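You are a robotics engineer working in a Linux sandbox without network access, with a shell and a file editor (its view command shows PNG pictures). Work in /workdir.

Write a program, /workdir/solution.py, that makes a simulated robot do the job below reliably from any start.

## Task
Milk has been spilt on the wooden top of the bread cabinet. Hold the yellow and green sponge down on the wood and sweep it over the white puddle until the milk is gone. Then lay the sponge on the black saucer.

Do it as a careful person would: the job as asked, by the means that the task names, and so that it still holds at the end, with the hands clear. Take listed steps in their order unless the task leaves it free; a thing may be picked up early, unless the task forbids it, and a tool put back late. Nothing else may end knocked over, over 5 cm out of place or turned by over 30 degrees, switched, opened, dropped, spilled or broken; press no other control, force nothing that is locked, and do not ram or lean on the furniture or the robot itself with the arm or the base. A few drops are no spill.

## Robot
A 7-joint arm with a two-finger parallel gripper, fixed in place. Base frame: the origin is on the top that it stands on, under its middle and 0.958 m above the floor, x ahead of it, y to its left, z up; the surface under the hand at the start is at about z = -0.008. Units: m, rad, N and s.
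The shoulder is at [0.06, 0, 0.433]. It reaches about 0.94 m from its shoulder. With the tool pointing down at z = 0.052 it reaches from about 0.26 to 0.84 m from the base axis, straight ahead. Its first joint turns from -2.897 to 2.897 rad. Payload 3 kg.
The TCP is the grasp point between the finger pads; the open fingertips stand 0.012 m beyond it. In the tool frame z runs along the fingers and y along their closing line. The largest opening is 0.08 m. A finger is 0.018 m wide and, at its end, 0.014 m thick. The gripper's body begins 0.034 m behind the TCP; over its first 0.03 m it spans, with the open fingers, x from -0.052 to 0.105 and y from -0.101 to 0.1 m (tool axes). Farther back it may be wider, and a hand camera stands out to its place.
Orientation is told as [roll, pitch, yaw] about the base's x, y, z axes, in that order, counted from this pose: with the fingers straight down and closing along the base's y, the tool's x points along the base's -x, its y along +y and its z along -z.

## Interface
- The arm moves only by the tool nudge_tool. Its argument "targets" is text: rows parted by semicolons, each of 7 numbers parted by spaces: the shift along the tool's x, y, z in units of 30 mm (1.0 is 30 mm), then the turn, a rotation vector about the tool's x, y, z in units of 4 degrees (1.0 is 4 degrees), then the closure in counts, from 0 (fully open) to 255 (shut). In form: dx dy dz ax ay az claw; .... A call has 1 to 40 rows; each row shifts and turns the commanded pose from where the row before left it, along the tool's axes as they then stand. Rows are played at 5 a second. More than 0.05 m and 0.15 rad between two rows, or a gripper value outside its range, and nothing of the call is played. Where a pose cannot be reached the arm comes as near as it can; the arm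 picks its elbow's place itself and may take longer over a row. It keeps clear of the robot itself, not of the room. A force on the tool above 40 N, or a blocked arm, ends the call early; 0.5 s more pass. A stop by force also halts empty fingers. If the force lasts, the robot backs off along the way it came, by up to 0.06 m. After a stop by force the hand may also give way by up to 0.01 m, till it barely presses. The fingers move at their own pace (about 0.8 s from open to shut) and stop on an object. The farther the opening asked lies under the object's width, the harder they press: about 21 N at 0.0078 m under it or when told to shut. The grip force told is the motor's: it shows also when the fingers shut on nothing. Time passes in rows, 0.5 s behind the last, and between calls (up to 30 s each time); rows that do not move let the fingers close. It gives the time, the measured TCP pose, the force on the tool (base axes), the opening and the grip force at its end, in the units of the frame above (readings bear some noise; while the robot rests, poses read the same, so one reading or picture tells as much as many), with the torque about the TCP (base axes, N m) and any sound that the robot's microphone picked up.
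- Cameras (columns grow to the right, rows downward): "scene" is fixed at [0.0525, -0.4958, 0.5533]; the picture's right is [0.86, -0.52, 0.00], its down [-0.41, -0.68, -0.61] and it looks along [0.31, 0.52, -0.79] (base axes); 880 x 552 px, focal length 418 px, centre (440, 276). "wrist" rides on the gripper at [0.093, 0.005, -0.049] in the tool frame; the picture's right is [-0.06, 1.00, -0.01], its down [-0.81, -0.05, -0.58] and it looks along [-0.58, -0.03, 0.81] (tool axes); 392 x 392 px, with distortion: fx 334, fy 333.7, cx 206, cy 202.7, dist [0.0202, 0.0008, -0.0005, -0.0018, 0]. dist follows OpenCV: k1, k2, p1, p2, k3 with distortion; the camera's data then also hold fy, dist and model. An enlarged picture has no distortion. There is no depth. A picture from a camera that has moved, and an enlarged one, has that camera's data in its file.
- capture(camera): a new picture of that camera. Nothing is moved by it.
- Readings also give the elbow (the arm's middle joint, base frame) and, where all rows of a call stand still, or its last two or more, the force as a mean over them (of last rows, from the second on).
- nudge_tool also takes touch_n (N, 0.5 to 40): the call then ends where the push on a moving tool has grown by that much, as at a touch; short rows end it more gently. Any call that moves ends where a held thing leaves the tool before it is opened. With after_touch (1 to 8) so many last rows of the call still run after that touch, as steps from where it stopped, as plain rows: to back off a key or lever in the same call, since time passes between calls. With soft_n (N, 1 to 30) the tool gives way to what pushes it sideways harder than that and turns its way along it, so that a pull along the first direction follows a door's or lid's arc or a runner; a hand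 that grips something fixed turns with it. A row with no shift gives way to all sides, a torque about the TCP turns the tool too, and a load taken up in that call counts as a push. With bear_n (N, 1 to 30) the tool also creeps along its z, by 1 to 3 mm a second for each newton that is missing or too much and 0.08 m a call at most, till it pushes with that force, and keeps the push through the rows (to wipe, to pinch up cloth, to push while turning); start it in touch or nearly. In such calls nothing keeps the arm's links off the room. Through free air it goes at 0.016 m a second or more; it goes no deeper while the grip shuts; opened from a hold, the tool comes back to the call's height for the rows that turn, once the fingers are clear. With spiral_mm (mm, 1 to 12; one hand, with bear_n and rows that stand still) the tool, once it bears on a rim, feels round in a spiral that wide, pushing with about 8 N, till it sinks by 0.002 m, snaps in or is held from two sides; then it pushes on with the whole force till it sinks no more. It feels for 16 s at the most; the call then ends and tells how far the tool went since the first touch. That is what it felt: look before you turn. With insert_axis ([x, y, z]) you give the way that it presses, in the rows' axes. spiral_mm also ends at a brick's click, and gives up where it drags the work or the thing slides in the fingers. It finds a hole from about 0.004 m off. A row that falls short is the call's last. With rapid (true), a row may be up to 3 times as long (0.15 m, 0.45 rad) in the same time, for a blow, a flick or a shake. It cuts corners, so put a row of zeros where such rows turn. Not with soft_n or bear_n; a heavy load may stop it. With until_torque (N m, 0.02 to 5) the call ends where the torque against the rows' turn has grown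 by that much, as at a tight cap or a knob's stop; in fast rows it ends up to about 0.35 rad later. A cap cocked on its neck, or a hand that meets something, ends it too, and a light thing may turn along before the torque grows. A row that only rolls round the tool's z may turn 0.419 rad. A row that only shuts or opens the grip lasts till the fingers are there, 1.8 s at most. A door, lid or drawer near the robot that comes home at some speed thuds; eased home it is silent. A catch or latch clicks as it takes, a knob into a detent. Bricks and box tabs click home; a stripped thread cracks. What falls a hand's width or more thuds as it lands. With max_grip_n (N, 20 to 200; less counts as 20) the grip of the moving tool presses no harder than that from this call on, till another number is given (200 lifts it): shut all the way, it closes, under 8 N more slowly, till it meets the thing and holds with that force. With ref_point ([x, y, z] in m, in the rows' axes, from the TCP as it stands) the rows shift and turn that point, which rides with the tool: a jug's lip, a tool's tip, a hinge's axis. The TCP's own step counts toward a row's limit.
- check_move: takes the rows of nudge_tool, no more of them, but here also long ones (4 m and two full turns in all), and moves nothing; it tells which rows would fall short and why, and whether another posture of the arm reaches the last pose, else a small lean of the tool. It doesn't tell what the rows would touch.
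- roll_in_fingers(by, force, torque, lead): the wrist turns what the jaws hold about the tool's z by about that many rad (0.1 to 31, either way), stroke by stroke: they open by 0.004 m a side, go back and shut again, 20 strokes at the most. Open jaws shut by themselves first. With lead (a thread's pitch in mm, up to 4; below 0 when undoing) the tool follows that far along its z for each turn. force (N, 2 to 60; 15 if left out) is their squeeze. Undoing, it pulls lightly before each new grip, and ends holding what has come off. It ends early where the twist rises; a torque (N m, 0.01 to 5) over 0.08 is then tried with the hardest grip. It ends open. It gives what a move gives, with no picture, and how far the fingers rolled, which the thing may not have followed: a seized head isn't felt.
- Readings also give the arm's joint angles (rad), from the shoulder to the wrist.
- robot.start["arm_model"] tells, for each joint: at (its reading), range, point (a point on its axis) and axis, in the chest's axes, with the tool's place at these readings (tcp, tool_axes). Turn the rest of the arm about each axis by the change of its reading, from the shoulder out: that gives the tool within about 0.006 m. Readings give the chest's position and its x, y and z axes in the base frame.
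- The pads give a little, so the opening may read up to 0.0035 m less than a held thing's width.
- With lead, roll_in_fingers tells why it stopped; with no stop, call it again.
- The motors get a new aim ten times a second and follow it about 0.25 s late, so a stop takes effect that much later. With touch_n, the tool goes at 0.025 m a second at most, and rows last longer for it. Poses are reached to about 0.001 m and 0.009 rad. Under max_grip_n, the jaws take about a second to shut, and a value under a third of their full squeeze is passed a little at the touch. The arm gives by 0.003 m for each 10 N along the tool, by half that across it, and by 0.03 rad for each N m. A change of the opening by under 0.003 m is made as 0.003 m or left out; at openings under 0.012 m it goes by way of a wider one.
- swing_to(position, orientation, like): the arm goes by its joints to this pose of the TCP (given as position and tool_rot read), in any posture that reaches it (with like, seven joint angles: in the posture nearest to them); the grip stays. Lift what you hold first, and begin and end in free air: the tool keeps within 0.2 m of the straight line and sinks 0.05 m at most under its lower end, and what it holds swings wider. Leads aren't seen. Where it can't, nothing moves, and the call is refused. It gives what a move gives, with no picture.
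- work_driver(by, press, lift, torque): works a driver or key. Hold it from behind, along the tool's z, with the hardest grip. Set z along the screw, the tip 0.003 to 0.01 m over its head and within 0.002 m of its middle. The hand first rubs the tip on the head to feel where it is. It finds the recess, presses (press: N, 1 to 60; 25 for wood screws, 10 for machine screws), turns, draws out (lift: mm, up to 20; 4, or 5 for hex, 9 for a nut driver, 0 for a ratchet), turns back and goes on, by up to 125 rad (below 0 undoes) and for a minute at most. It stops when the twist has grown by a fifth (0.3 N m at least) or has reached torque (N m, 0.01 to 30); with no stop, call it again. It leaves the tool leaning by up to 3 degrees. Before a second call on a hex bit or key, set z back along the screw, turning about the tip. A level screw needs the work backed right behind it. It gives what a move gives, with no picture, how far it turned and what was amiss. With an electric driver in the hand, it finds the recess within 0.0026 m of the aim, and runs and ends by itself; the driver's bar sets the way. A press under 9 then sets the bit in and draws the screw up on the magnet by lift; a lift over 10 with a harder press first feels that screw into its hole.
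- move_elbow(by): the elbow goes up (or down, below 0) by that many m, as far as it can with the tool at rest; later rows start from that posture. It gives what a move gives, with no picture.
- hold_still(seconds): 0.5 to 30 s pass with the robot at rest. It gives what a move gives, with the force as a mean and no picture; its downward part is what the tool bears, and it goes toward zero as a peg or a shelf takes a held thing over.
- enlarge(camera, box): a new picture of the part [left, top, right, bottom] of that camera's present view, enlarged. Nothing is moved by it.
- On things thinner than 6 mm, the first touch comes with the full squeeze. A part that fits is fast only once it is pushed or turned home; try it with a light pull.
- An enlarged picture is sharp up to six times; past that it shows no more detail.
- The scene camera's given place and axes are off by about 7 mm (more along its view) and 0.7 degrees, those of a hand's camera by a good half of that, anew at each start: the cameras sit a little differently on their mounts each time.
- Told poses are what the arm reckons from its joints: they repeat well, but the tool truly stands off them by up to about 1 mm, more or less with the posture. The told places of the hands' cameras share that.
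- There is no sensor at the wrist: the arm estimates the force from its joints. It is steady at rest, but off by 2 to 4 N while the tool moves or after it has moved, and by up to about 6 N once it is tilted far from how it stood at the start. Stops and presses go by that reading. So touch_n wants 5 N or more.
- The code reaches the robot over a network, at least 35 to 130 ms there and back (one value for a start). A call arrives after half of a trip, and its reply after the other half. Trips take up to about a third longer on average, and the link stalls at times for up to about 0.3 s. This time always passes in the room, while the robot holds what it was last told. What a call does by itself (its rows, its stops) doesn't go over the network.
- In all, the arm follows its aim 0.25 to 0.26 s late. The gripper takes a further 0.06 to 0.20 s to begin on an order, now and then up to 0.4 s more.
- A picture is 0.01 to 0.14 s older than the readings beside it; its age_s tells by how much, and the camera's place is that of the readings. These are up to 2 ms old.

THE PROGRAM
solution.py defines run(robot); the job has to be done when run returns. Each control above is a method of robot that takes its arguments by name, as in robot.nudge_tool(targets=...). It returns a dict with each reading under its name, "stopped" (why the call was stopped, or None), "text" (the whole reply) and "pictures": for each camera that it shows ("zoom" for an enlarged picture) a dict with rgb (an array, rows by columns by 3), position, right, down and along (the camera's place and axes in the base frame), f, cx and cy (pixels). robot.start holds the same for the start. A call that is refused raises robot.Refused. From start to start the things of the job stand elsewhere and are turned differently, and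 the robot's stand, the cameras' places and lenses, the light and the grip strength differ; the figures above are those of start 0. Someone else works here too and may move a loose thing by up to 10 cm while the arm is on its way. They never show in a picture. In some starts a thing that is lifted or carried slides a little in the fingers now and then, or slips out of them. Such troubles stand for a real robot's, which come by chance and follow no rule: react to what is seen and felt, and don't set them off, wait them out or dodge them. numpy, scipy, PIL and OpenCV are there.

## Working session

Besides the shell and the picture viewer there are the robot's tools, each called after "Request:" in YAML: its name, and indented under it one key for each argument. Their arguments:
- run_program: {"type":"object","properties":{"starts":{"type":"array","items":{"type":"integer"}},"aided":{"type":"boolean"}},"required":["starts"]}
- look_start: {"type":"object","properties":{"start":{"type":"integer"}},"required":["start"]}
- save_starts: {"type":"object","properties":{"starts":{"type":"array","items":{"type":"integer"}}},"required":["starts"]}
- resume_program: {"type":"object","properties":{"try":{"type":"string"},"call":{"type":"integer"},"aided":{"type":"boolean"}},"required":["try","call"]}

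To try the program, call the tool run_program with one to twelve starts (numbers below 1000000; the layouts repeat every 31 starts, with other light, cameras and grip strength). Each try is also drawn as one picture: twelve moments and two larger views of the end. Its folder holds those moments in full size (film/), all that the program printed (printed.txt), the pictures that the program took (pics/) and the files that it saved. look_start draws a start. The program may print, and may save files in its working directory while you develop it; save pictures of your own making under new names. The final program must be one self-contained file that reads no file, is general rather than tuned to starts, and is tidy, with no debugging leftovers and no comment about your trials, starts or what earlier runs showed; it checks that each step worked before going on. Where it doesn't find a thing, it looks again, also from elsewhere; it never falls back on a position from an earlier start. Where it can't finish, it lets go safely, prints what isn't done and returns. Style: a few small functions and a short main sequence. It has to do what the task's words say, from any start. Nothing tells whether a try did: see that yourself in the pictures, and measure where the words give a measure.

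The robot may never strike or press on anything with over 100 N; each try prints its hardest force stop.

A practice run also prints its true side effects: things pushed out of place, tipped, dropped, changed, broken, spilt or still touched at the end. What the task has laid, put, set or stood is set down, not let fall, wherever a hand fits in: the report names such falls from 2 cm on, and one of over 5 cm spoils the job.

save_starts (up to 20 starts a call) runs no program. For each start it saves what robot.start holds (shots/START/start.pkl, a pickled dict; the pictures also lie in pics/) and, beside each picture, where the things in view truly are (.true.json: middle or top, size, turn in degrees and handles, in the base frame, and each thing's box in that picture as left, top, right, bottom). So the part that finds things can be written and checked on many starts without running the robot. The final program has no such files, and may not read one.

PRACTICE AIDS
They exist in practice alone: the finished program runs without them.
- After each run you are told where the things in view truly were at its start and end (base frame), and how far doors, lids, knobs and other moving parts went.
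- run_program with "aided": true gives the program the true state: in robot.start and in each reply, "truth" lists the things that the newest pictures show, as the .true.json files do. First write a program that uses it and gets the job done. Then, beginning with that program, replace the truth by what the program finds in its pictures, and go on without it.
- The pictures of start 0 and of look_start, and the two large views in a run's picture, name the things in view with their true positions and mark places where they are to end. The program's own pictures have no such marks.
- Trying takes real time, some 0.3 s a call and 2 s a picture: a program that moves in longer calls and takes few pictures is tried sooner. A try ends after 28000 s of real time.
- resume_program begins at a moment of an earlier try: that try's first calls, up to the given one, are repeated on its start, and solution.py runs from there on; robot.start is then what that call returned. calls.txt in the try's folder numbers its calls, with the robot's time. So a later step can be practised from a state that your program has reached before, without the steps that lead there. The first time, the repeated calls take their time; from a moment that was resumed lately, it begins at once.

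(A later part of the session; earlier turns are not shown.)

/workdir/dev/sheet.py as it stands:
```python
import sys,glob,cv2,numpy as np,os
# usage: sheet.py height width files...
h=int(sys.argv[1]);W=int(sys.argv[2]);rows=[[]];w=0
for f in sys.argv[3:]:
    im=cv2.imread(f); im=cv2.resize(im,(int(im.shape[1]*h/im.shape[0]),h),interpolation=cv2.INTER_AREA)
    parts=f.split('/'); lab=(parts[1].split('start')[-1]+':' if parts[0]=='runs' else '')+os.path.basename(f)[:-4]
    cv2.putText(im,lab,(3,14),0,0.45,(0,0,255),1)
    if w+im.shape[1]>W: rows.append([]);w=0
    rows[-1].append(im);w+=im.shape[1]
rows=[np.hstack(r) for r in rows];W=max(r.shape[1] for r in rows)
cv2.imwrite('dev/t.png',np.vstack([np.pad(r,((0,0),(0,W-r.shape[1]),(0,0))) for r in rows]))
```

```bash
cd /workdir; python3 dev/sum.py 011; cut -c1-230 runs/011_start39/log.txt | head -70
```

```text
4 pu sa(0.86) sp h! T5 o13 W(l0. f0.052 c0.068) d0 sa(0.83) sa(0.85)
31 pu sa(0.54) sp h h T4 LEFT o13 W(l0. f0.052 c0.068) d0 sa(0.83) MOVED sa(0.77) sa(0.65)
32 pu sa(0.73) sp NOAP DRAG sp h h T3 o10 W(l0.05 f0.019 c1.) d69 d0 sa(0.90) sa(0.87)
34 pu! pu! pu! pu! pu sa(0.82) sp h T11 o8 W(l0. f0.052 c0.068) d6 d0 sa(0.86) sa(0.85)
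35 pu! pu sa(0.88) sp h T5 o16 W(l0. f0.052 c0.068) d0 sa(0.71) sa(0.88)
36 pu! pu! pu! pu! chk NOAP pu! NOAP pu! NOAP pu! NOAP pu! NOAP pu! nr nr nr nr nr nr nr nr nr nr NOAP pu! nr nr nr nr nr nr nr nr nr nr NOAP pu! pu sa(0.62) sp h h T8 o9 W(l0. f0.052 c0.068) d0 sa(0.82) sa(0.66)
37 pu sa(0.82) sp h h T11 o6 W(l0. f0.052 c0.068) d0 sa(0.78) sa(0.69)
38 pu sa(0.76) sp h h T10 o6 W(l0. f0.052 c1.) d0 sa(0.84) sa(0.84)
39 pu sa(0.55) sp h h h sp h T5 o10 W(l0. f0.013 c-0.007) d214 d4 d3 d1 W(l0. f0.007 c-0.017) LEFT DROPPED sp!
40 pu sa(0.91) sp h FORCE T12 o6 W(l0. f0.052 c1.) d0 sa(0.84) sa(0.86)
41 pu sa(0.87) sp h h h sp h h h sp h h T13 o-4 W(l0. f0.052 c0.068) d0 sa(0.91) sa(0.90)
42 pu! pu sa(0.94) sp h T12 o7 W(l0. f0.052 c0.068) d0 sa(0.88) sa(0.84)
   route [ 0.512  0.507  0.267 -0.512 -0.002] [ 0.459  0.325  0.266 -0.928  0.006] firm 0.101 0.022 0.022 loose 1.000 True
  t2 6 {} [ 0.459  0.325  0.266 -0.929  0.006] F [-0.9, 0.0, 0.0] g 0.08 0.1 q [ 0.5 -0.4  0.   3.   0.   0.6  0.9]  []
   wall [-0.015  1.   ] 0.44273469486260997 1
locate puddle [0.445 0.091] -> [ 0.765 -0.144] 
clutter 113 0.045618015792458715
   route [ 0.459  0.325  0.266 -0.929  0.006] [ 1.457  0.29   0.226 -1.035  0.183] firm 0.021 0.021 0.022 loose 1.000 True
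  t5 9 {} [ 1.458  0.29   0.224 -1.037  0.19 ] F [-1.4, 0.4, -0.1] g 0.08 0.1 q [ 1.1 -0.3  0.5  2.9  0.2  0.6  0.9]  []
   wall [-0.015  1.   ] 0.44273469486260997 1
locate saucer [0.15  0.296] -> [0.134 0.308] [0.552 0.134 0.308 0.602 0.958 0.992]
   route [ 1.458  0.29   0.224 -1.037  0.19 ] [ 0.226  0.247  0.118 -1.289  0.298] firm 0.023 0.016 0.022 loose 0.068 True
  t9 14 {} [ 0.226  0.247  0.118 -1.292  0.299] F [-1.1, 0.5, 0.3] g 0.08 0.1 q [ 0.4  0.2 -0.1  2.9  0.1  0.3  1.2]  []
   wall [-0.015  1.   ] 0.44273469486260997 1
locate sponge [0.281 0.044] -> [0.276 0.059 2.907] 
   route [ 0.226  0.247  0.118 -1.292  0.299] [ 0.278  0.219  0.06  -0.512  0.12 ] firm 0.022 0.001 0.001 loose 0.068 True
  t11 8 {} [ 0.278  0.219  0.061 -0.502  0.118] F [-0.1, -0.3, 0.7] g 0.08 0.1 q [ 0.3  0.5 -0.1  3.  -0.1 -0.3  0.6]  []
hover [0.267 0.055 2.909]
   route [ 0.278  0.219  0.061 -0.502  0.118] [0.249 0.219 0.06  2.66  0.12 ] firm 0.001 0.001 0.002 loose 0.068 True
  t14 10 {} [0.278 0.278 0.069 0.507 0.222] F [-1.5, -0.1, 0.2] g 0.08 0.1 q [ 0.1  0.5  0.   2.8 -0.6  0.1 -0.1]  []
   straighten t16 [ 0.278  0.447  0.     2.838  0.     0.078 -0.507] [0.271, 0.45, 0.0, 2.836, -0.028, 0.079, -0.485] None
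  t18 10 {} [0.24  0.285 0.07  1.578 0.161] F [-1.1, 0.5, 1.0] g 0.08 0.0 q [ 0.2  0.5 -0.   2.8 -0.5  0.  -1.2]  []
   straighten t20 [ 0.24   0.454  0.     2.852  0.    -0.003 -1.578] [0.255, 0.456, -0.009, 2.852, 0.003, -0.005, -1.571] None
  t22 10 {} [0.243 0.218 0.06  2.668 0.121] F [0.1, 0.6, -0.1] g 0.08 0.0 q [ 0.4  0.6 -0.3  3.  -0.5 -0.3 -2.3]  []
hover [0.294 0.053 2.909]
   route [0.243 0.218 0.06  2.668 0.121] [0.211 0.245 0.06  2.698 0.06 ] firm 0.001 0.001 0.014 loose 0.068 True
   straighten t24 [ 0.243  0.54   0.     3.011  0.    -0.288 -2.668] [0.274, 0.541, -0.044, 3.011, -0.068, -0.288, -2.611] None
  t25 4 {} [0.209 0.245 0.06  2.698 0.06 ] F [-0.3, 0.7, 0.5] g 0.08 0.0 q [ 0.2  0.6 -0.1  3.  -0.1 -0.3 -2.6]  []
hover [0.298 0.052 2.904]
   route [0.209 0.245 0.06  2.698 0.06 ] [0.216 0.278 0.115 2.605 0.147] firm 0.013 0.013 0.023 loose 0.068 True
  t26 2 {} [0.215 0.277 0.115 2.608 0.149] F [-0.8, -0.2, 0.3] g 0.08 0.1 q [ 0.2  0.2  0.   2.9 -0.1  0.1 -2.5]  []
   wall [-0.015  1.   ] 0.44273469486260997 1
locate sponge [0.298 0.052] -> [0.295 0.054 2.903] 
   route [0.215 0.277 0.115 2.608 0.149] [0.217 0.247 0.06  2.686 0.06 ] firm 0.023 0.014 0.015 loose 0.068 True
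  t28 2 {} [0.218 0.247 0.06  2.681 0.059] F [-0.5, -0.2, 0.6] g 0.08 0.1 q [ 0.3  0.6 -0.1  3.  -0.1 -0.3 -2.6]  []
hover [0.298 0.053 2.909]
  t33 23 {'touch_n': 6} [0.222 0.248 0.005 2.678 0.059] F [-0.3, 0.2, 1.1] g 0.08 0.1 q [ 0.3  0.8 -0.   2.8 -0.1 -0.4 -2.6] stopped in row 21: the force on the tool changed by as much  []
touch 0.0054 [-0.15, 0.0, -0.03]
  t33 1 {} [0.219 0.248 0.015 2.681 0.06 ] F [-1.9, 0.0, -0.4] g 0.08 0.0 q [ 0.3  0.8 -0.1  2.9 -0.1 -0.4 -2.6]  []
  gap 0.034 0.0362 8.1 [-1.6, 0.1, 2.9]
  t38 3 {} [0.218 0.248 0.053 2.681 0.059] F [-1.5, -0.4, 0.6] g 0.0358 7.6 q [ 0.3  0.6 -0.1  2.9 -0.1 -0.3 -2.6]  []
overhang 0.01020135842194802 0.05250700462425401
   route [0.218 0.248 0.053 2.681 0.059] [-0.148  0.73   0.053  3.115  0.   ] firm 0.021 0.021 0.036 loose 0.014 True
  t43 21 {} [-0.146  0.73   0.053  3.113 -0.001] F [-1.3, 0.5, 0.2] g 0.0358 7.5 q [-0.2  1.2  0.1  1.3 -0.1  0.7 -3. ]  []
wipe [-0.148  0.73   0.016  3.115  0.   ] [ 0.013 -0.007]
  t44 2 {} [-0.146  0.73   0.029  3.113 -0.   ] F [-0.9, 0.3, 0.9] g 0.0358 7.3 q [-0.2  1.2  0.1  1.2 -0.1  0.7 -3. ]  []
  t46 10 {'touch_n': 5} [-0.147  0.731  0.017  3.114 -0.003] F [0.0, -1.4, 2.2] g 0.0362 8.3 q [-0.2  1.2  0.1  1.2 -0.2  0.7 -3. ] stopped in row 7: the force on the tool changed by as much a []
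  t49 14 {'bear_n': 5} [-0.151  0.73   0.014  3.118 -0.003] F [-1.5, -4.7, 6.1] g 0.0365 8.8 q [-0.2  1.3  0.1  1.2 -0.2  0.7 -3. ]  []
  t53 15 {'bear_n': 5} [-0.148  0.739  0.013  3.115  0.   ] F [-2.0, -4.2, 5.7] g 0.0365 9.1 q [-0.2  1.3  0.1  1.1 -0.2  0.8 -3. ]  []
  t56 15 {'bear_n': 5} [-0.147  0.719  0.013  3.116  0.001] F [-0.4, -3.2, 5.7] g 0.0365 9.0 q [-0.3  1.2  0.2  1.2 -0.2  0.7 -3. ]  []
  t60 15 {'bear_n': 5} [-0.149  0.73   0.013  3.116  0.001] F [-2.0, -4.9, 6.5] g 0.0365 8.4 q [-0.3  1.3  0.2  1.2 -0.2  0.7 -3. ]  []
  t64 15 {'bear_n': 5} [-0.148  0.74   0.013  3.115  0.001] F [-2.5, -4.4, 7.7] g 0.0365 9.1 q [-0.3  1.3  0.2  1.1 -0.3  0.8 -3. ]  []
  t67 16 {'bear_n': 5} [-0.146  0.719  0.013  3.113  0.003] F [-0.3, -4.1, 5.8] g 0.0365 9.4 q [-0.3  1.2  0.2  1.2 -0.3  0.7 -3. ]  []
  t68 3 {} [-0.145  0.718  0.049  3.114  0.006] F [0.2, 0.4, 0.2] g 0.036 7.6 q [-0.3  1.1  0.2  1.3 -0.3  0.7 -3. ]  []
   route [-0.145  0.718  0.049  3.114  0.006] [-0.186  0.702  0.175  3.145  0.   ] firm 0.045 0.045 0.075 loose 0.010 True
   straighten t70 [-0.145  1.118  0.     1.323  0.     0.707 -3.114] [-0.168, 1.117, 0.028, 1.325, -0.028, 0.705, -3.101] None
  t72 6 {} [-0.186  0.702  0.175  3.146  0.007] F [-0.8, 0.4, 0.0] g 0.0358 7.9 q [-0.2  0.8  0.   1.6 -0.   0.8 -3.1]  []
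   wall [-0.015  1.   ] 0.44273469486260997 1
doubtful 214
   route [-0.186  0.702  0.175  3.146  0.007] [-0.199  0.668  0.249  1.352  0.   ] firm 0.075 0.075 0.120 loose 1.000 True
  t75 12 {} [-0.193  0.685  0.212  2.266 -0.004] F [-1.3, -0.2, -0.2] g 0.0358 7.8 q [-0.1  0.7 -0.1  1.7  0.1  0.8 -2.3]  []
  t78 12 {} [-0.2    0.668  0.248  1.357  0.003] F [-2.0, -0.2, -0.3] g 0.0358 7.7 q [ 0.1  0.6 -0.3  1.7  0.2  0.9 -1.5]  []
   wall [-0.015  1.   ] 0.44273469486260997 1
doubtful 4
   route [-0.2    0.668  0.248  1.357  0.003] [-0.186  0.729  0.261 -0.815  0.   ] firm 0.119 0.058 0.058 loose 1.000 True
  t81 14 {} [-0.192  0.698  0.254  0.297  0.001] F [-1.8, 0.1, 0.1] g 0.036 7.8 q [ 0.2  0.7 -0.5  1.6  0.4  1.  -0.5]  []
   straighten t83 [-0.192  0.655  0.     1.583  0.     0.905 -0.297] [-0.19, 0.654, -0.002, 1.581, -0.005, 0.906, -0.293] None
  t86 14 {} [-0.185  0.729  0.261 -0.815 -0.001] F [-2.0, 0.2, 0.6] g 0.036 7.6 q [-0.   0.8 -0.2  1.4  0.2  1.   0.7]  []
   wall [-0.015  1.   ] 0.44273469486260997 1
doubtful 3
   route [-0.185  0.729  0.261 -0.815 -0.001] [-0.156  0.682  0.447 -0.568  0.   ] firm 0.058 0.058 0.067 loose 1.000 True
  t89 9 {} [-0.156  0.681  0.446 -0.57   0.004] F [-1.4, 0.2, -0.3] g 0.036 7.8 q [-0.   0.4 -0.2  1.5  0.1  1.3  0.5]  []
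```

View /workdir/runs/011_start39/film.png

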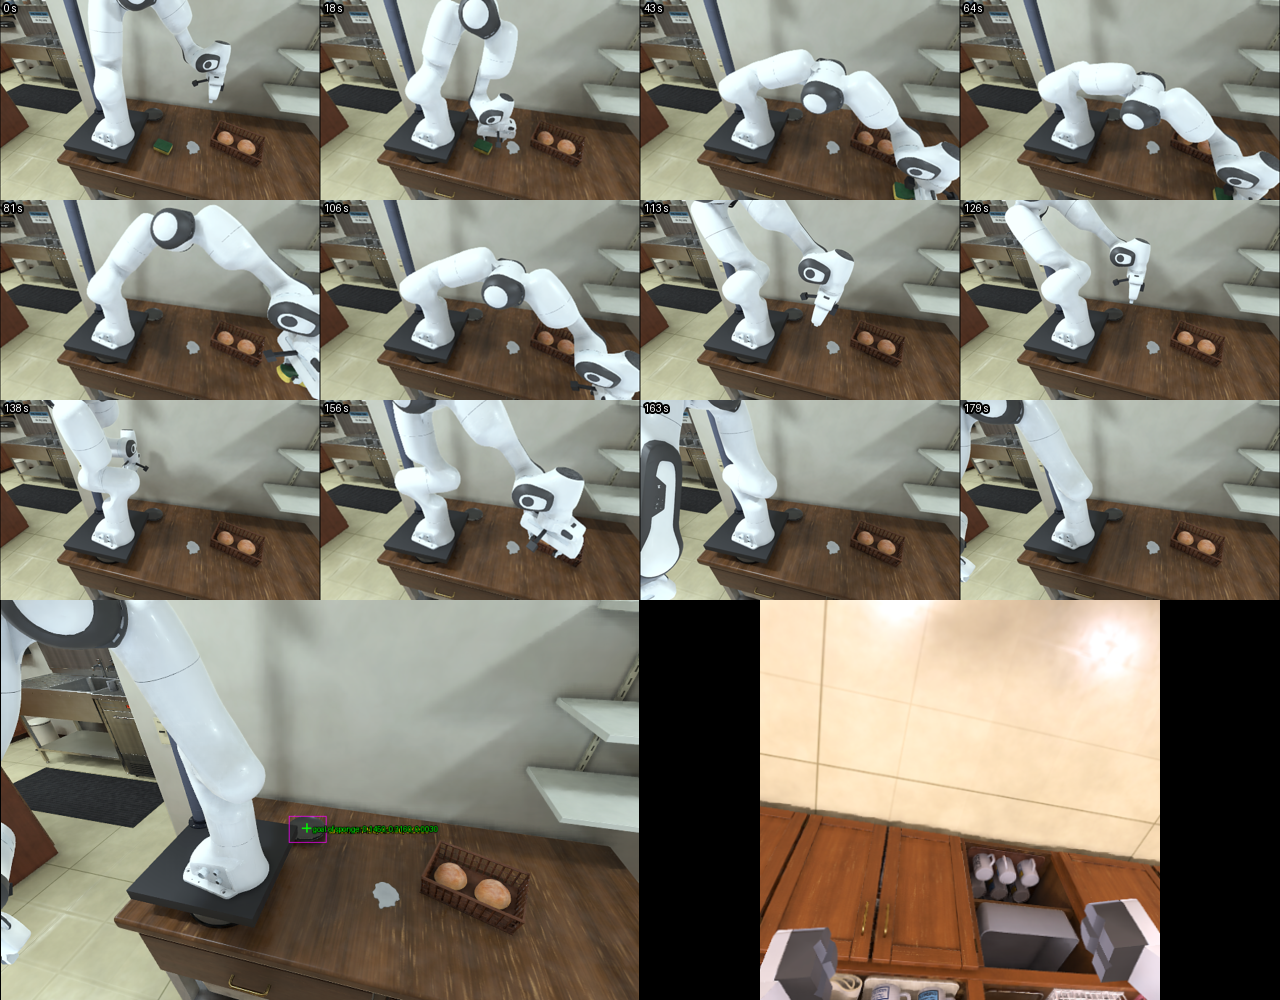

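```bash
cd /workdir && for s in 34 35 36 42; do echo == $s; grep -E '^locate puddle' runs/011_start$s/log.txt; done; grep -E '^locate puddle' runs/010_start11/log.txt runs/010_start14/log.txt; python3 dev/sheet.py 280 1800 runs/011_start39/pics/003_wrist.png $(ls runs/011_start34/pics/*.png | head -8) $(ls runs/011_start35/pics/*wrist.png | head -3|tail -2) $(ls runs/011_start42/pics/*wrist.png | head -3|tail -2)  $(ls runs/011_start36/pics/*.png | head -9)
```

```text
== 34
locate puddle [ 0.832 -0.042] -> None 
locate puddle [ 0.83  -0.041] -> None 
locate puddle [ 0.831 -0.042] -> None 
locate puddle [ 0.83  -0.041] -> None 
locate puddle [0.392 0.322] -> [0.391 0.322] 
== 35
locate puddle [0.501 0.068] -> None 
locate puddle [0.501 0.068] -> [0.496 0.084] 
== 36
locate puddle [0.421 0.36 ] -> None 
locate puddle [0.714 0.046] -> None 
locate puddle [0.682 0.017] -> None 
locate puddle [0.682 0.017] -> None 
locate puddle [ 0.768 -0.231] -> None 
locate puddle [ 0.768 -0.232] -> None 
locate puddle [ 0.769 -0.232] -> None 
locate puddle [0.683 0.017] -> None 
locate puddle [ 0.768 -0.231] -> None 
locate puddle [0.682 0.017] -> None 
locate puddle [0.714 0.046] -> None 
locate puddle [0.407 0.362] -> [0.414 0.366] 
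== 42
locate puddle [0.48  0.033] -> None 
locate puddle [0.489 0.027] -> [0.491 0.026] 
runs/010_start11/log.txt:locate puddle [0.48  0.044] -> None 
runs/010_start11/log.txt:locate puddle [0.48  0.044] -> [0.49 0.03] 
runs/010_start14/log.txt:locate puddle [0.441 0.119] -> None 
runs/010_start14/log.txt:locate puddle [0.441 0.119] -> [0.446 0.109] 
```

View /workdir/dev/t.png

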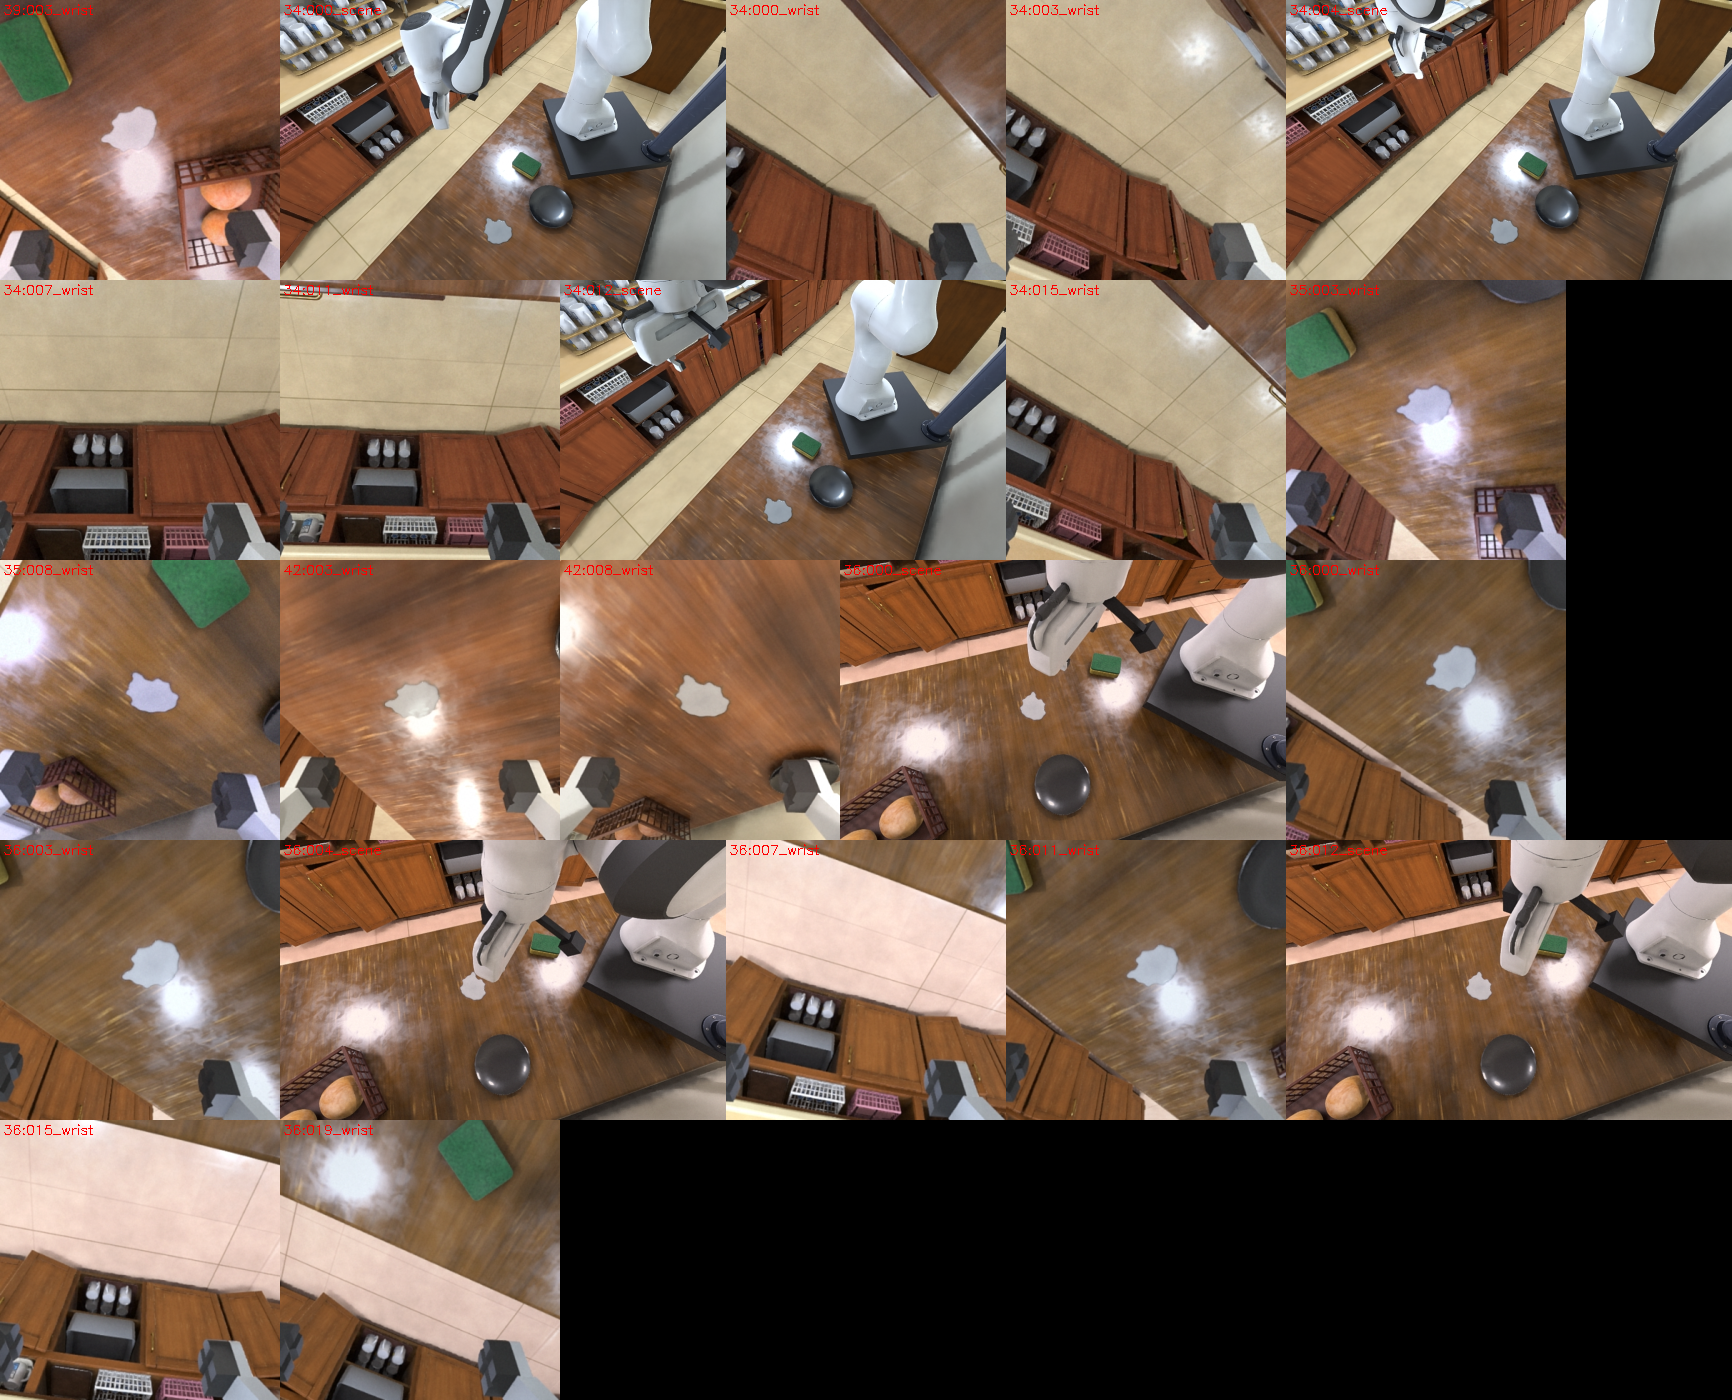

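Request:
save_starts:
  starts: [62,63,64,65,66,67,68,69,70,71,72,73,74,75,76,77,78,79,80,81]

```text
shots/62: start.pkl, pics/000_scene.true.json, pics/000_wrist.true.json
shots/63: start.pkl, pics/000_scene.true.json, pics/000_wrist.true.json
shots/64: start.pkl, pics/000_scene.true.json, pics/000_wrist.true.json
shots/65: start.pkl, pics/000_scene.true.json, pics/000_wrist.true.json
shots/66: start.pkl, pics/000_scene.true.json, pics/000_wrist.true.json
shots/67: start.pkl, pics/000_scene.true.json, pics/000_wrist.true.json
shots/68: start.pkl, pics/000_scene.true.json, pics/000_wrist.true.json
shots/69: start.pkl, pics/000_scene.true.json, pics/000_wrist.true.json
shots/70: start.pkl, pics/000_scene.true.json, pics/000_wrist.true.json
shots/71: start.pkl, pics/000_scene.true.json, pics/000_wrist.true.json
shots/72: start.pkl, pics/000_scene.true.json, pics/000_wrist.true.json
shots/73: start.pkl, pics/000_scene.true.json, pics/000_wrist.true.json
shots/74: start.pkl, pics/000_scene.true.json, pics/000_wrist.true.json
shots/75: start.pkl, pics/000_scene.true.json, pics/000_wrist.true.json
shots/76: start.pkl, pics/000_scene.true.json, pics/000_wrist.true.json
shots/77: start.pkl, pics/000_scene.true.json, pics/000_wrist.true.json
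shots/78: start.pkl, pics/000_scene.true.json, pics/000_wrist.true.json
shots/79: start.pkl, pics/000_scene.true.json, pics/000_wrist.true.json
shots/80: start.pkl, pics/000_scene.true.json, pics/000_wrist.true.json
shots/81: start.pkl, pics/000_scene.true.json, pics/000_wrist.true.json
```

Request:
save_starts:
  starts: [93,94,95,96,97,98,99,100,101,102,103,104,105,106,107,108,109,110,111,112]

```text
shots/93: start.pkl, pics/000_scene.true.json, pics/000_wrist.true.json
shots/94: start.pkl, pics/000_scene.true.json, pics/000_wrist.true.json
shots/95: start.pkl, pics/000_scene.true.json, pics/000_wrist.true.json
shots/96: start.pkl, pics/000_scene.true.json, pics/000_wrist.true.json
shots/97: start.pkl, pics/000_scene.true.json, pics/000_wrist.true.json
shots/98: start.pkl, pics/000_scene.true.json, pics/000_wrist.true.json
shots/99: start.pkl, pics/000_scene.true.json, pics/000_wrist.true.json
shots/100: start.pkl, pics/000_scene.true.json, pics/000_wrist.true.json
shots/101: start.pkl, pics/000_scene.true.json, pics/000_wrist.true.json
shots/102: start.pkl, pics/000_scene.true.json, pics/000_wrist.true.json
shots/103: start.pkl, pics/000_scene.true.json, pics/000_wrist.true.json
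shots/104: start.pkl, pics/000_scene.true.json, pics/000_wrist.true.json
shots/105: start.pkl, pics/000_scene.true.json, pics/000_wrist.true.json
shots/106: start.pkl, pics/000_scene.true.json, pics/000_wrist.true.json
shots/107: start.pkl, pics/000_scene.true.json, pics/000_wrist.true.json
shots/108: start.pkl, pics/000_scene.true.json, pics/000_wrist.true.json
shots/109: start.pkl, pics/000_scene.true.json, pics/000_wrist.true.json
shots/110: start.pkl, pics/000_scene.true.json, pics/000_wrist.true.json
shots/111: start.pkl, pics/000_scene.true.json, pics/000_wrist.true.json
shots/112: start.pkl, pics/000_scene.true.json, pics/000_wrist.true.json
```

```bash
cd /workdir && for s in 31 40 41 32; do echo == $s; cut -c1-250 runs/011_start$s/log.txt | grep -v -E 'route|wall|bear_n|straighten' | sed -e 's/q \[[^]]*\]//' ; done | cut -c1-190
```

```text
== 31
  t2 6 {} [-1.722  0.413  0.249  1.251  0.001] F [3.3, -0.4, -0.8] g 0.08 0.1   []
locate puddle [ 0.118 -0.45 ] -> [ 0.114 -0.441] 
clutter 67 0.2760500493750163
  t6 13 {} [-0.603  0.244  0.171  1.29   0.399] F [0.1, -0.4, -0.5] g 0.08 0.2   []
locate saucer [ 0.252 -0.03 ] -> [ 0.258 -0.048] [ 0.541  0.258 -0.048  0.616  0.937  0.995]
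  t9 11 {} [-1.747  0.269  0.118  1.22   0.184] F [1.6, 0.8, 0.1] g 0.08 0.1   []
locate sponge [ 0.039 -0.24 ] -> [ 0.04  -0.248  1.297] 
  t12 8 {} [-1.697  0.262  0.091  2.064  0.121] F [-0.3, 0.0, 1.3] g 0.08 0.1   []
  t14 9 {} [-1.656  0.255  0.059  2.954  0.068] F [-0.6, 0.6, -1.6] g 0.08 0.0   []
hover [ 0.048 -0.263  1.292]
  t16 1 {} [-1.619  0.269  0.06   2.911  0.005] F [0.1, 0.6, -1.2] g 0.08 0.0   []
hover [ 0.049 -0.264  1.292]
  t21 23 {'touch_n': 6} [-1.618  0.269  0.004  2.911  0.001] F [1.3, 1.0, 2.7] g 0.08 0.0  stopped in row 21: the force on the tool changed by as much  []
touch 0.0045 [-0.21, 0.09, -0.01]
  t22 1 {} [-1.62   0.268  0.015  2.913  0.003] F [2.2, -0.2, -1.0] g 0.08 0.0   []
  gap 0.034 0.0365 7.8 [1.8, -0.2, 0.6]
  t26 3 {} [-1.62   0.268  0.046  2.913  0.004] F [1.2, 0.0, -0.7] g 0.0346 8.7  stopped in row 3: the held thing left the tool; the commande []
overhang 0.01311361326276492 0.03943770395713751
  t29 12 {} [-1.602  0.318  0.062  2.009  0.005] F [0.6, 0.6, -0.2] g 0.0352 8.4   []
  t32 13 {} [-1.583  0.373  0.062  1.024 -0.002] F [0.8, 0.3, 2.3] g 0.0352 8.1   []
  t37 13 {} [-1.565  0.43   0.052 -0.011  0.002] F [-1.0, 0.3, -0.1] g 0.0352 7.7   []
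wipe [-1.564  0.43   0.015 -0.007  0.   ] [0.052 0.068]
  t38 2 {} [-1.564  0.43   0.028 -0.008  0.   ] F [1.5, -0.3, 0.5] g 0.0352 8.0   []
  t40 10 {'touch_n': 5} [-1.565  0.43   0.016 -0.007  0.   ] F [-0.2, -1.3, 3.0] g 0.0355 9.5  stopped in row 7: the force on the tool changed by as much a []
  t66 3 {} [-1.566  0.441  0.051 -0.007  0.   ] F [-0.5, -0.8, -0.9] g 0.0352 7.9   []
  t69 6 {} [-1.513  0.455  0.173 -0.06   0.   ] F [-0.9, 1.3, -0.7] g 0.0352 8.0   []
doubtful 0
  t74 19 {} [-0.346  0.267  0.209 -0.192  0.312] F [0.4, 0.0, -2.9] g 0.0352 7.6   []
locate saucer [ 0.258 -0.048] -> [ 0.26  -0.032] [ 0.834  0.26  -0.032  0.85   0.991  1.   ]
  t78 14 {} [-0.29   0.25   0.177  0.807  0.35 ] F [0.9, 1.9, -0.1] g 0.0352 7.7   []
  t81 14 {} [-0.238  0.232  0.145  1.803  0.383] F [1.8, 0.2, -1.6] g 0.0352 8.0   []
  t84 14 {} [-0.181  0.215  0.112  2.8    0.42 ] F [0.7, 1.3, -0.3] g 0.0352 8.7   []
over [ 0.28  -0.034] 0.5645593128398808
moved
  t88 4 {} [-0.014  0.261  0.185  2.715  0.288] F [0.6, 1.9, -0.5] g 0.0352 8.0   []
locate saucer [ 0.26  -0.032] -> [ 0.276 -0.03 ] [ 0.772  0.276 -0.03   0.773  1.     0.816]
  t90 4 {} [-0.163  0.23   0.111  2.787  0.347] F [1.5, 0.3, 0.9] g 0.0352 8.3   []
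over [ 0.278 -0.03 ] 0.5990368785283494
  t92 4 {} [-0.16   0.231  0.053  2.784  0.347] F [0.9, -0.2, 1.6] g 0.0352 8.2   []
  t95 15 {'touch_n': 5} [-0.158  0.23   0.025  2.783  0.346] F [0.4, -0.3, 2.4] g 0.0355 8.8  stopped in row 12: the force on the tool changed by as much  []
  gap 0.08 0.0794 0.1 [0.2, -2.1, 1.9]
  t99 3 {} [-0.158  0.23   0.061  2.778  0.345] F [0.0, -0.3, -1.4] g 0.0794 0.1   []
  t100 2 {} [-0.136  0.266  0.096  2.791  0.162] F [0.0, -0.5, -0.1] g 0.0794 0.0   []
locate saucer [ 0.276 -0.03 ] -> [ 0.278 -0.03 ] [ 0.645  0.278 -0.03   0.645  1.     0.809]
laid [ 0.275 -0.023  2.707] [ 0.278 -0.03 ]
  t102 4 {} [-0.335  0.315  0.193  2.794  0.158] F [1.3, -1.0, -2.2] g 0.0794 0.1   []
Done: the milk is gone and the sponge lies on the saucer.
== 40
  t2 4 {} [-0.732  0.356  0.258  0.94  -0.002] F [0.9, -0.7, 0.1] g 0.0801 0.1   []
locate puddle [ 0.429 -0.248] -> [ 0.43  -0.254] 
clutter 0 inf
  t4 7 {} [-0.277  0.48   0.232  0.872  0.004] F [0.2, 0.2, -0.2] g 0.0801 0.1   []
locate saucer [ 0.63  -0.124] -> [ 0.632 -0.13 ] [ 0.905  0.632 -0.13   0.905  1.     1.   ]
  t8 10 {} [-0.909  0.288  0.115  0.911  0.456] F [1.5, 0.6, 0.8] g 0.0801 0.0   []
locate sponge [ 0.219 -0.205] -> [ 0.223 -0.212  1.841] 
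  t10 9 {} [-0.915  0.281  0.088  1.819  0.237] F [0.6, -0.1, 1.1] g 0.0801 0.1   []
  t13 9 {} [-0.924  0.273  0.06   2.76  -0.004] F [0.5, 1.5, 2.0] g 0.0801 0.1   []
hover [ 0.223 -0.212  1.836]
  t17 23 {'touch_n': 6} [-0.927  0.273  0.012  2.759 -0.003] F [0.0, 0.1, 2.0] g 0.0801 0.1  stopped in row 18: the force on the tool passed its limit at []
touch 0.0122 [0.01, -0.08, -0.01]
  t18 1 {} [-0.926  0.273  0.023  2.758 -0.003] F [-0.5, 0.4, -0.1] g 0.0801 0.0   []
  gap 0.034 0.0352 9.1 [-0.2, 1.1, 3.2]
  t22 3 {} [-0.926  0.273  0.06   2.758 -0.004] F [0.2, 2.5, -2.1] g 0.035 8.4   []
overhang 0.006497720618434949 0.027610003808602342
  t27 12 {} [-0.856  0.33   0.07   1.844 -0.003] F [0.6, 1.2, -0.4] g 0.035 8.6   []
  t31 11 {} [-0.793  0.383  0.07   0.999 -0.002] F [-0.2, 0.4, -0.1] g 0.035 8.5   []
  t36 13 {} [-0.718  0.442  0.061  0.022  0.001] F [1.9, 1.1, -0.2] g 0.035 8.6   []
wipe [-0.719  0.443  0.023  0.021  0.   ] [0.052 1.   ]
  t37 2 {} [-0.719  0.442  0.035  0.024  0.003] F [0.0, -0.2, 1.8] g 0.035 8.8   []
  t39 9 {'touch_n': 5} [-0.718  0.443  0.023  0.025  0.002] F [0.7, -0.6, 3.2] g 0.0352 9.3  stopped in row 7: the force on the tool changed by as much a []
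  t67 3 {} [-0.722  0.455  0.058  0.025  0.002] F [0.6, -1.5, -0.7] g 0.035 8.0   []
  t70 7 {} [-0.547  0.467  0.186 -0.069 -0.005] F [1.3, 0.0, 0.5] g 0.035 8.1   []
doubtful 0
  t73 10 {} [-0.185  0.596  0.204  0.15  -0.001] F [-0.3, -0.6, -0.5] g 0.035 8.0   []
locate saucer [ 0.632 -0.13 ] -> [ 0.634 -0.126] [ 0.837  0.634 -0.126  0.865  0.984  0.999]
  t75 4 {} [-0.218  0.582  0.121  0.223  0.005] F [0.4, 1.2, 0.9] g 0.035 8.3   []
over [ 0.634 -0.126] 0.9091546087956773
  t77 5 {} [-0.219  0.581  0.06   0.223  0.005] F [-1.2, -0.2, 0.4] g 0.035 9.0   []
  t80 15 {'touch_n': 5} [-0.219  0.582  0.034  0.223  0.005] F [0.6, 1.1, 2.5] g 0.035 8.5  stopped in row 12: the force on the tool changed by as much  []
  gap 0.08 0.0801 0.0 [-0.1, 1.6, 0.8]
  t84 3 {} [-0.219  0.581  0.07   0.223  0.005] F [0.0, -0.2, -1.8] g 0.0801 0.1   []
  t85 3 {} [-0.205  0.553  0.143  0.208 -0.001] F [-0.1, 0.4, -1.2] g 0.0801 0.0   []
locate saucer [ 0.634 -0.126] -> [ 0.632 -0.126] [ 0.859  0.632 -0.126  0.859  1.     1.   ]
laid [ 0.635 -0.127  0.001] [ 0.632 -0.126]
  t86 2 {} [-0.203  0.553  0.201  0.207 -0.   ] F [1.5, 0.0, 0.2] g 0.0801 0.1   []
Done: the milk is gone and the sponge lies on the saucer.
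== 41
  t2 3 {} [-0.707  0.434  0.264  0.908 -0.005] F [1.0, -1.2, -0.9] g 0.0801 0.1   []
locate puddle [ 0.484 -0.252] -> [ 0.492 -0.257] 
clutter 206 0.1575300800312364
  t5 15 {} [0.47  0.33  0.194 1.345 0.023] F [0.7, -0.4, -0.3] g 0.0801 0.0   []
locate saucer [0.33  0.206] -> [0.336 0.21 ] [0.868 0.336 0.21  0.891 0.987 0.909]
  t8 11 {} [-0.648  0.272  0.107  1.315  0.257] F [0.4, 1.2, 0.0] g 0.0801 0.1   []
locate sponge [ 0.259 -0.13 ] -> [ 0.265 -0.133  2.967] 
  t11 9 {} [-0.582  0.238  0.06   0.408  0.055] F [0.7, -1.0, 1.7] g 0.0801 0.0   []
hover [ 0.254 -0.132  3.004]
  t13 3 {} [-0.598  0.236  0.06   0.455  0.119] F [0.4, 0.1, -0.3] g 0.0801 0.0   []
hover [ 0.263 -0.135  2.966]
  t15 3 {} [-0.596  0.239  0.06   0.43   0.066] F [1.6, -0.1, 0.6] g 0.0801 0.1   []
hover [ 0.254 -0.133  3.015]
  t16 3 {} [-0.645  0.262  0.121  0.587  0.292] F [0.4, 1.0, -1.0] g 0.0801 0.1   []
locate sponge [ 0.254 -0.133] -> [ 0.264 -0.135  2.982] 
  t18 3 {} [-0.592  0.239  0.06   0.427  0.063] F [0.6, -0.4, 1.1] g 0.0801 0.0   []
hover [ 0.256 -0.133  3.   ]
  t21 4 {} [-0.599  0.237  0.06   0.462  0.121] F [0.2, -1.1, 0.5] g 0.0801 0.1   []
hover [ 0.263 -0.135  2.965]
  t22 2 {} [-0.599  0.239  0.06   0.415  0.057] F [-0.3, 0.3, -0.3] g 0.0801 0.1   []
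hover [ 0.256 -0.133  3.006]
  t24 4 {} [-0.639  0.258  0.124  0.421  0.274] F [0.1, -0.4, 0.0] g 0.0801 0.1   []
locate sponge [ 0.256 -0.133] -> [ 0.264 -0.135  2.984] 
  t26 4 {} [-0.594  0.239  0.06   0.439  0.063] F [-0.5, -0.6, 0.7] g 0.0801 0.1   []
hover [ 0.258 -0.135  2.964]
  t27 2 {} [-0.599  0.239  0.06   0.42   0.062] F [0.1, -1.3, 0.2] g 0.0801 0.2   []
hover [ 0.255 -0.132  3.014]
  t31 23 {'touch_n': 6} [-0.598  0.24   0.013  0.42   0.059] F [-0.6, -0.7, 0.9] g 0.0801 0.0  stopped in row 18: the force on the tool changed by as much  []
touch 0.013 [0.09, -0.05, -0.07]
  t32 1 {} [-0.598  0.239  0.024  0.419  0.06 ] F [0.2, -0.7, 0.1] g 0.0801 0.1   []
  gap 0.034 0.0356 9.2 [0.4, -0.1, 2.8]
  t36 3 {} [-0.597  0.24   0.06   0.418  0.061] F [0.3, 0.0, -0.7] g 0.0354 7.8   []
overhang -0.004107476088217684 -0.08953602499734269
  t40 11 {} [-0.636  0.513  0.061  0.109  0.005] F [-0.2, 1.4, 0.7] g 0.0354 8.7   []
wipe [-0.636  0.512  0.024  0.113  0.   ] [0.052 0.068]
  t40 2 {} [-0.637  0.512  0.036  0.109  0.003] F [0.0, -0.3, 1.0] g 0.0354 8.5   []
  t43 9 {'touch_n': 5} [-0.636  0.513  0.022  0.107 -0.001] F [-0.9, -0.2, 3.2] g 0.0356 8.7  stopped in row 8: the force on the tool changed by as much a []
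  t70 3 {} [-0.635  0.524  0.059  0.111  0.001] F [-0.7, -0.4, -1.1] g 0.0354 8.3   []
  t72 7 {} [-0.533  0.531  0.207  0.224  0.003] F [-0.1, -1.4, -0.5] g 0.0354 8.4   []
doubtful 0
  t77 23 {} [ 0.663  0.374  0.205  0.285 -0.002] F [0.0, -0.9, 0.0] g 0.0354 8.4   []
locate saucer [0.336 0.21 ] -> [0.336 0.21 ] [0.906 0.336 0.21  0.906 1.    0.857]
  t79 4 {} [0.655 0.351 0.121 0.387 0.003] F [0.3, -0.1, 0.4] g 0.0354 7.6   []
over [0.334 0.208] 0.6924669974014408
  t81 4 {} [0.654 0.35  0.061 0.397 0.004] F [0.2, -0.3, 0.3] g 0.0354 7.9   []
  t84 15 {'touch_n': 5} [0.657 0.351 0.032 0.394 0.003] F [0.5, 0.2, 3.0] g 0.0356 9.0  stopped in row 13: the force on the tool changed by as much  []
  gap 0.08 0.0799 0.0 [0.6, 0.0, 0.0]
  t88 3 {} [0.654 0.35  0.072 0.397 0.003] F [0.0, -0.4, -1.3] g 0.0799 0.0   []
  t91 3 {} [ 0.58   0.321  0.145  0.529 -0.006] F [-0.2, 0.2, -0.3] g 0.0799 0.0   []
locate saucer [0.336 0.21 ] -> [0.336 0.21 ] [0.902 0.336 0.21  0.902 1.    0.782]
laid [0.341 0.218 1.076] [0.336 0.21 ]
  t92 1 {} [ 0.58   0.321  0.161  0.528 -0.004] F [-0.7, -0.8, 0.3] g 0.0799 0.2   []
Done: the milk is gone and the sponge lies on the saucer.
== 32
  t5 16 {} [-1.226  0.232  0.3   -0.201  0.365] F [0.0, -0.9, 0.1] g 0.08 0.0   []
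locate puddle [ 0.119 -0.241] -> [ 0.122 -0.237] 
clutter 0 inf
  t9 16 {} [ 0.554  0.312  0.205 -0.349  0.083] F [0.8, -0.4, 0.2] g 0.08 0.1   []
locate saucer [0.36  0.168] -> [0.348 0.17 ] [0.729 0.348 0.17  0.731 0.999 0.892]
  t10 4 {} [ 0.904  0.291  0.124 -0.305  0.252] F [1.6, 0.3, -0.1] g 0.08 0.0   []
locate sponge [0.235 0.204] -> [0.225 0.205 1.773] 
   no approach 42 0
  t15 10 {} [0.898 0.281 0.104 0.755 0.304] F [1.0, -0.4, 0.7] g 0.08 0.0   []
  t18 9 {} [0.896 0.273 0.087 1.73  0.341] F [0.4, -0.2, 0.1] g 0.08 0.0   []
  t22 10 {} [0.894 0.263 0.065 2.847 0.398] F [0.8, 0.8, 0.4] g 0.08 0.1   []
drag [0.892 0.263 0.038 2.852 0.4  ] [0.892 0.263 0.038 1.652 0.4  ]
  gap 0.03 0.0295 0.0 [0.6, 0.7, -0.1]
  t28 14 {'touch_n': 9} [0.893 0.264 0.031 2.848 0.398] F [0.7, -1.4, 7.2] g 0.0294 0.1  stopped in row 14: the force on the tool changed by as much  []
  t36 48 {} [0.894 0.263 0.031 1.85  0.398] F [-2.3, 3.3, 7.4] g 0.0291 0.0   []
  t38 48 {} [0.895 0.263 0.031 1.652 0.397] F [-2.2, 3.6, 7.1] g 0.0291 0.1   []
  t40 3 {} [0.89  0.262 0.068 1.649 0.397] F [0.4, 0.2, -0.9] g 0.0295 0.0   []
  gap 0.08 0.08 0.0 [0.5, 0.2, -1.0]
  t44 2 {} [0.797 0.285 0.129 1.591 0.23 ] F [-0.2, -0.1, 0.0] g 0.08 0.0   []
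locate sponge [0.225 0.205] -> [0.243 0.185 0.86 ] 
  t46 7 {} [0.809 0.279 0.107 0.843 0.144] F [-0.2, -0.8, -0.3] g 0.08 0.1   []
  t50 8 {} [ 0.793  0.249  0.061 -0.013 -0.   ] F [0.5, 0.5, 1.0] g 0.08 0.0   []
hover [0.229 0.184 0.855]
  t52 1 {} [0.824 0.25  0.06  0.033 0.   ] F [0.4, -0.7, 0.4] g 0.08 0.1   []
hover [0.229 0.184 0.857]
  t57 23 {'touch_n': 6} [0.825 0.249 0.003 0.032 0.   ] F [0.9, -0.6, -0.2] g 0.08 0.0  stopped in row 21: the force on the tool changed by as much  []
touch 0.0027 [0.14, 0.18, 0.05]
  t58 1 {} [0.824 0.25  0.013 0.033 0.   ] F [0.0, 0.0, -1.5] g 0.08 0.0   []
  gap 0.034 0.0361 8.4 [0.2, 0.0, 0.0]
  t62 3 {} [0.826 0.25  0.05  0.031 0.   ] F [0.3, 0.8, -1.2] g 0.036 8.0   []
overhang 0.010025381859456051 0.047383862370171524
  t65 12 {} [0.022 0.275 0.074 0.91  0.12 ] F [0.1, -0.6, 0.8] g 0.036 8.3   []
  t70 13 {} [-0.666  0.283  0.068  1.894  0.185] F [0.2, -0.1, 0.2] g 0.036 7.9   []
  t75 13 {} [-1.143  0.263  0.051  2.881  0.048] F [-0.2, -0.5, -0.4] g 0.036 8.1   []
wipe [-1.144  0.264  0.014  2.889  0.05 ] [0.019 1.   ]
  t76 2 {} [-1.143  0.263  0.026  2.893  0.049] F [-0.3, 0.0, -0.3] g 0.036 7.9   []
  t78 9 {'touch_n': 5} [-1.142  0.264  0.013  2.889  0.05 ] F [-0.8, 0.4, 2.2] g 0.0362 9.0  stopped in row 7: the force on the tool changed by as much a []
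  t108 3 {} [-1.128  0.252  0.05   2.875  0.046] F [-0.1, -1.0, 0.4] g 0.036 7.8   []
  t111 6 {} [-1.288  0.27   0.171  2.85   0.251] F [-1.0, -0.3, 0.1] g 0.036 8.7   []
doubtful 69
  t113 6 {} [-1.607  0.31   0.279  2.755  0.184] F [0.1, 0.5, 1.0] g 0.036 8.7   []
doubtful 0
  t120 28 {} [0.547 0.327 0.195 1.994 0.002] F [-0.5, -0.4, -0.1] g 0.036 8.5   []
locate saucer [0.348 0.17 ] -> [0.366 0.164] [0.899 0.366 0.164 0.899 1.    0.741]
  t126 14 {} [ 0.835  0.325  0.203  0.952 -0.007] F [-0.9, -0.2, 0.0] g 0.036 8.1   []
  t131 21 {} [ 0.498  0.337  0.111 -0.234  0.002] F [-0.4, -0.8, 0.9] g 0.036 8.2   []
over [0.358 0.172] 0.894123551220356
  t133 5 {} [ 0.497  0.337  0.051 -0.232  0.002] F [0.2, -1.0, 1.2] g 0.036 8.2   []
  t136 15 {'touch_n': 5} [ 0.498  0.338  0.02  -0.233  0.002] F [-0.1, -0.3, 3.9] g 0.0361 8.4  stopped in row 13: the force on the tool changed by as much  []
  gap 0.08 0.0798 0.0 [0.3, 0.1, 1.4]
  t140 3 {} [ 0.498  0.337  0.06  -0.238  0.   ] F [0.1, 0.1, -0.1] g 0.0798 0.1   []
  t141 3 {} [ 0.509  0.326  0.139 -0.24  -0.004] F [0.4, -0.3, 0.4] g 0.0798 0.1   []
locate saucer [0.366 0.164] -> [0.358 0.166] [0.868 0.358 0.166 0.868 1.    0.841]
laid [0.366 0.161 0.31 ] [0.358 0.166]
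  t142 2 {} [ 0.51   0.327  0.191 -0.243 -0.003] F [-0.3, -0.9, 0.4] g 0.0798 0.2   []
Done: the milk is gone and the sponge lies on the saucer.
```

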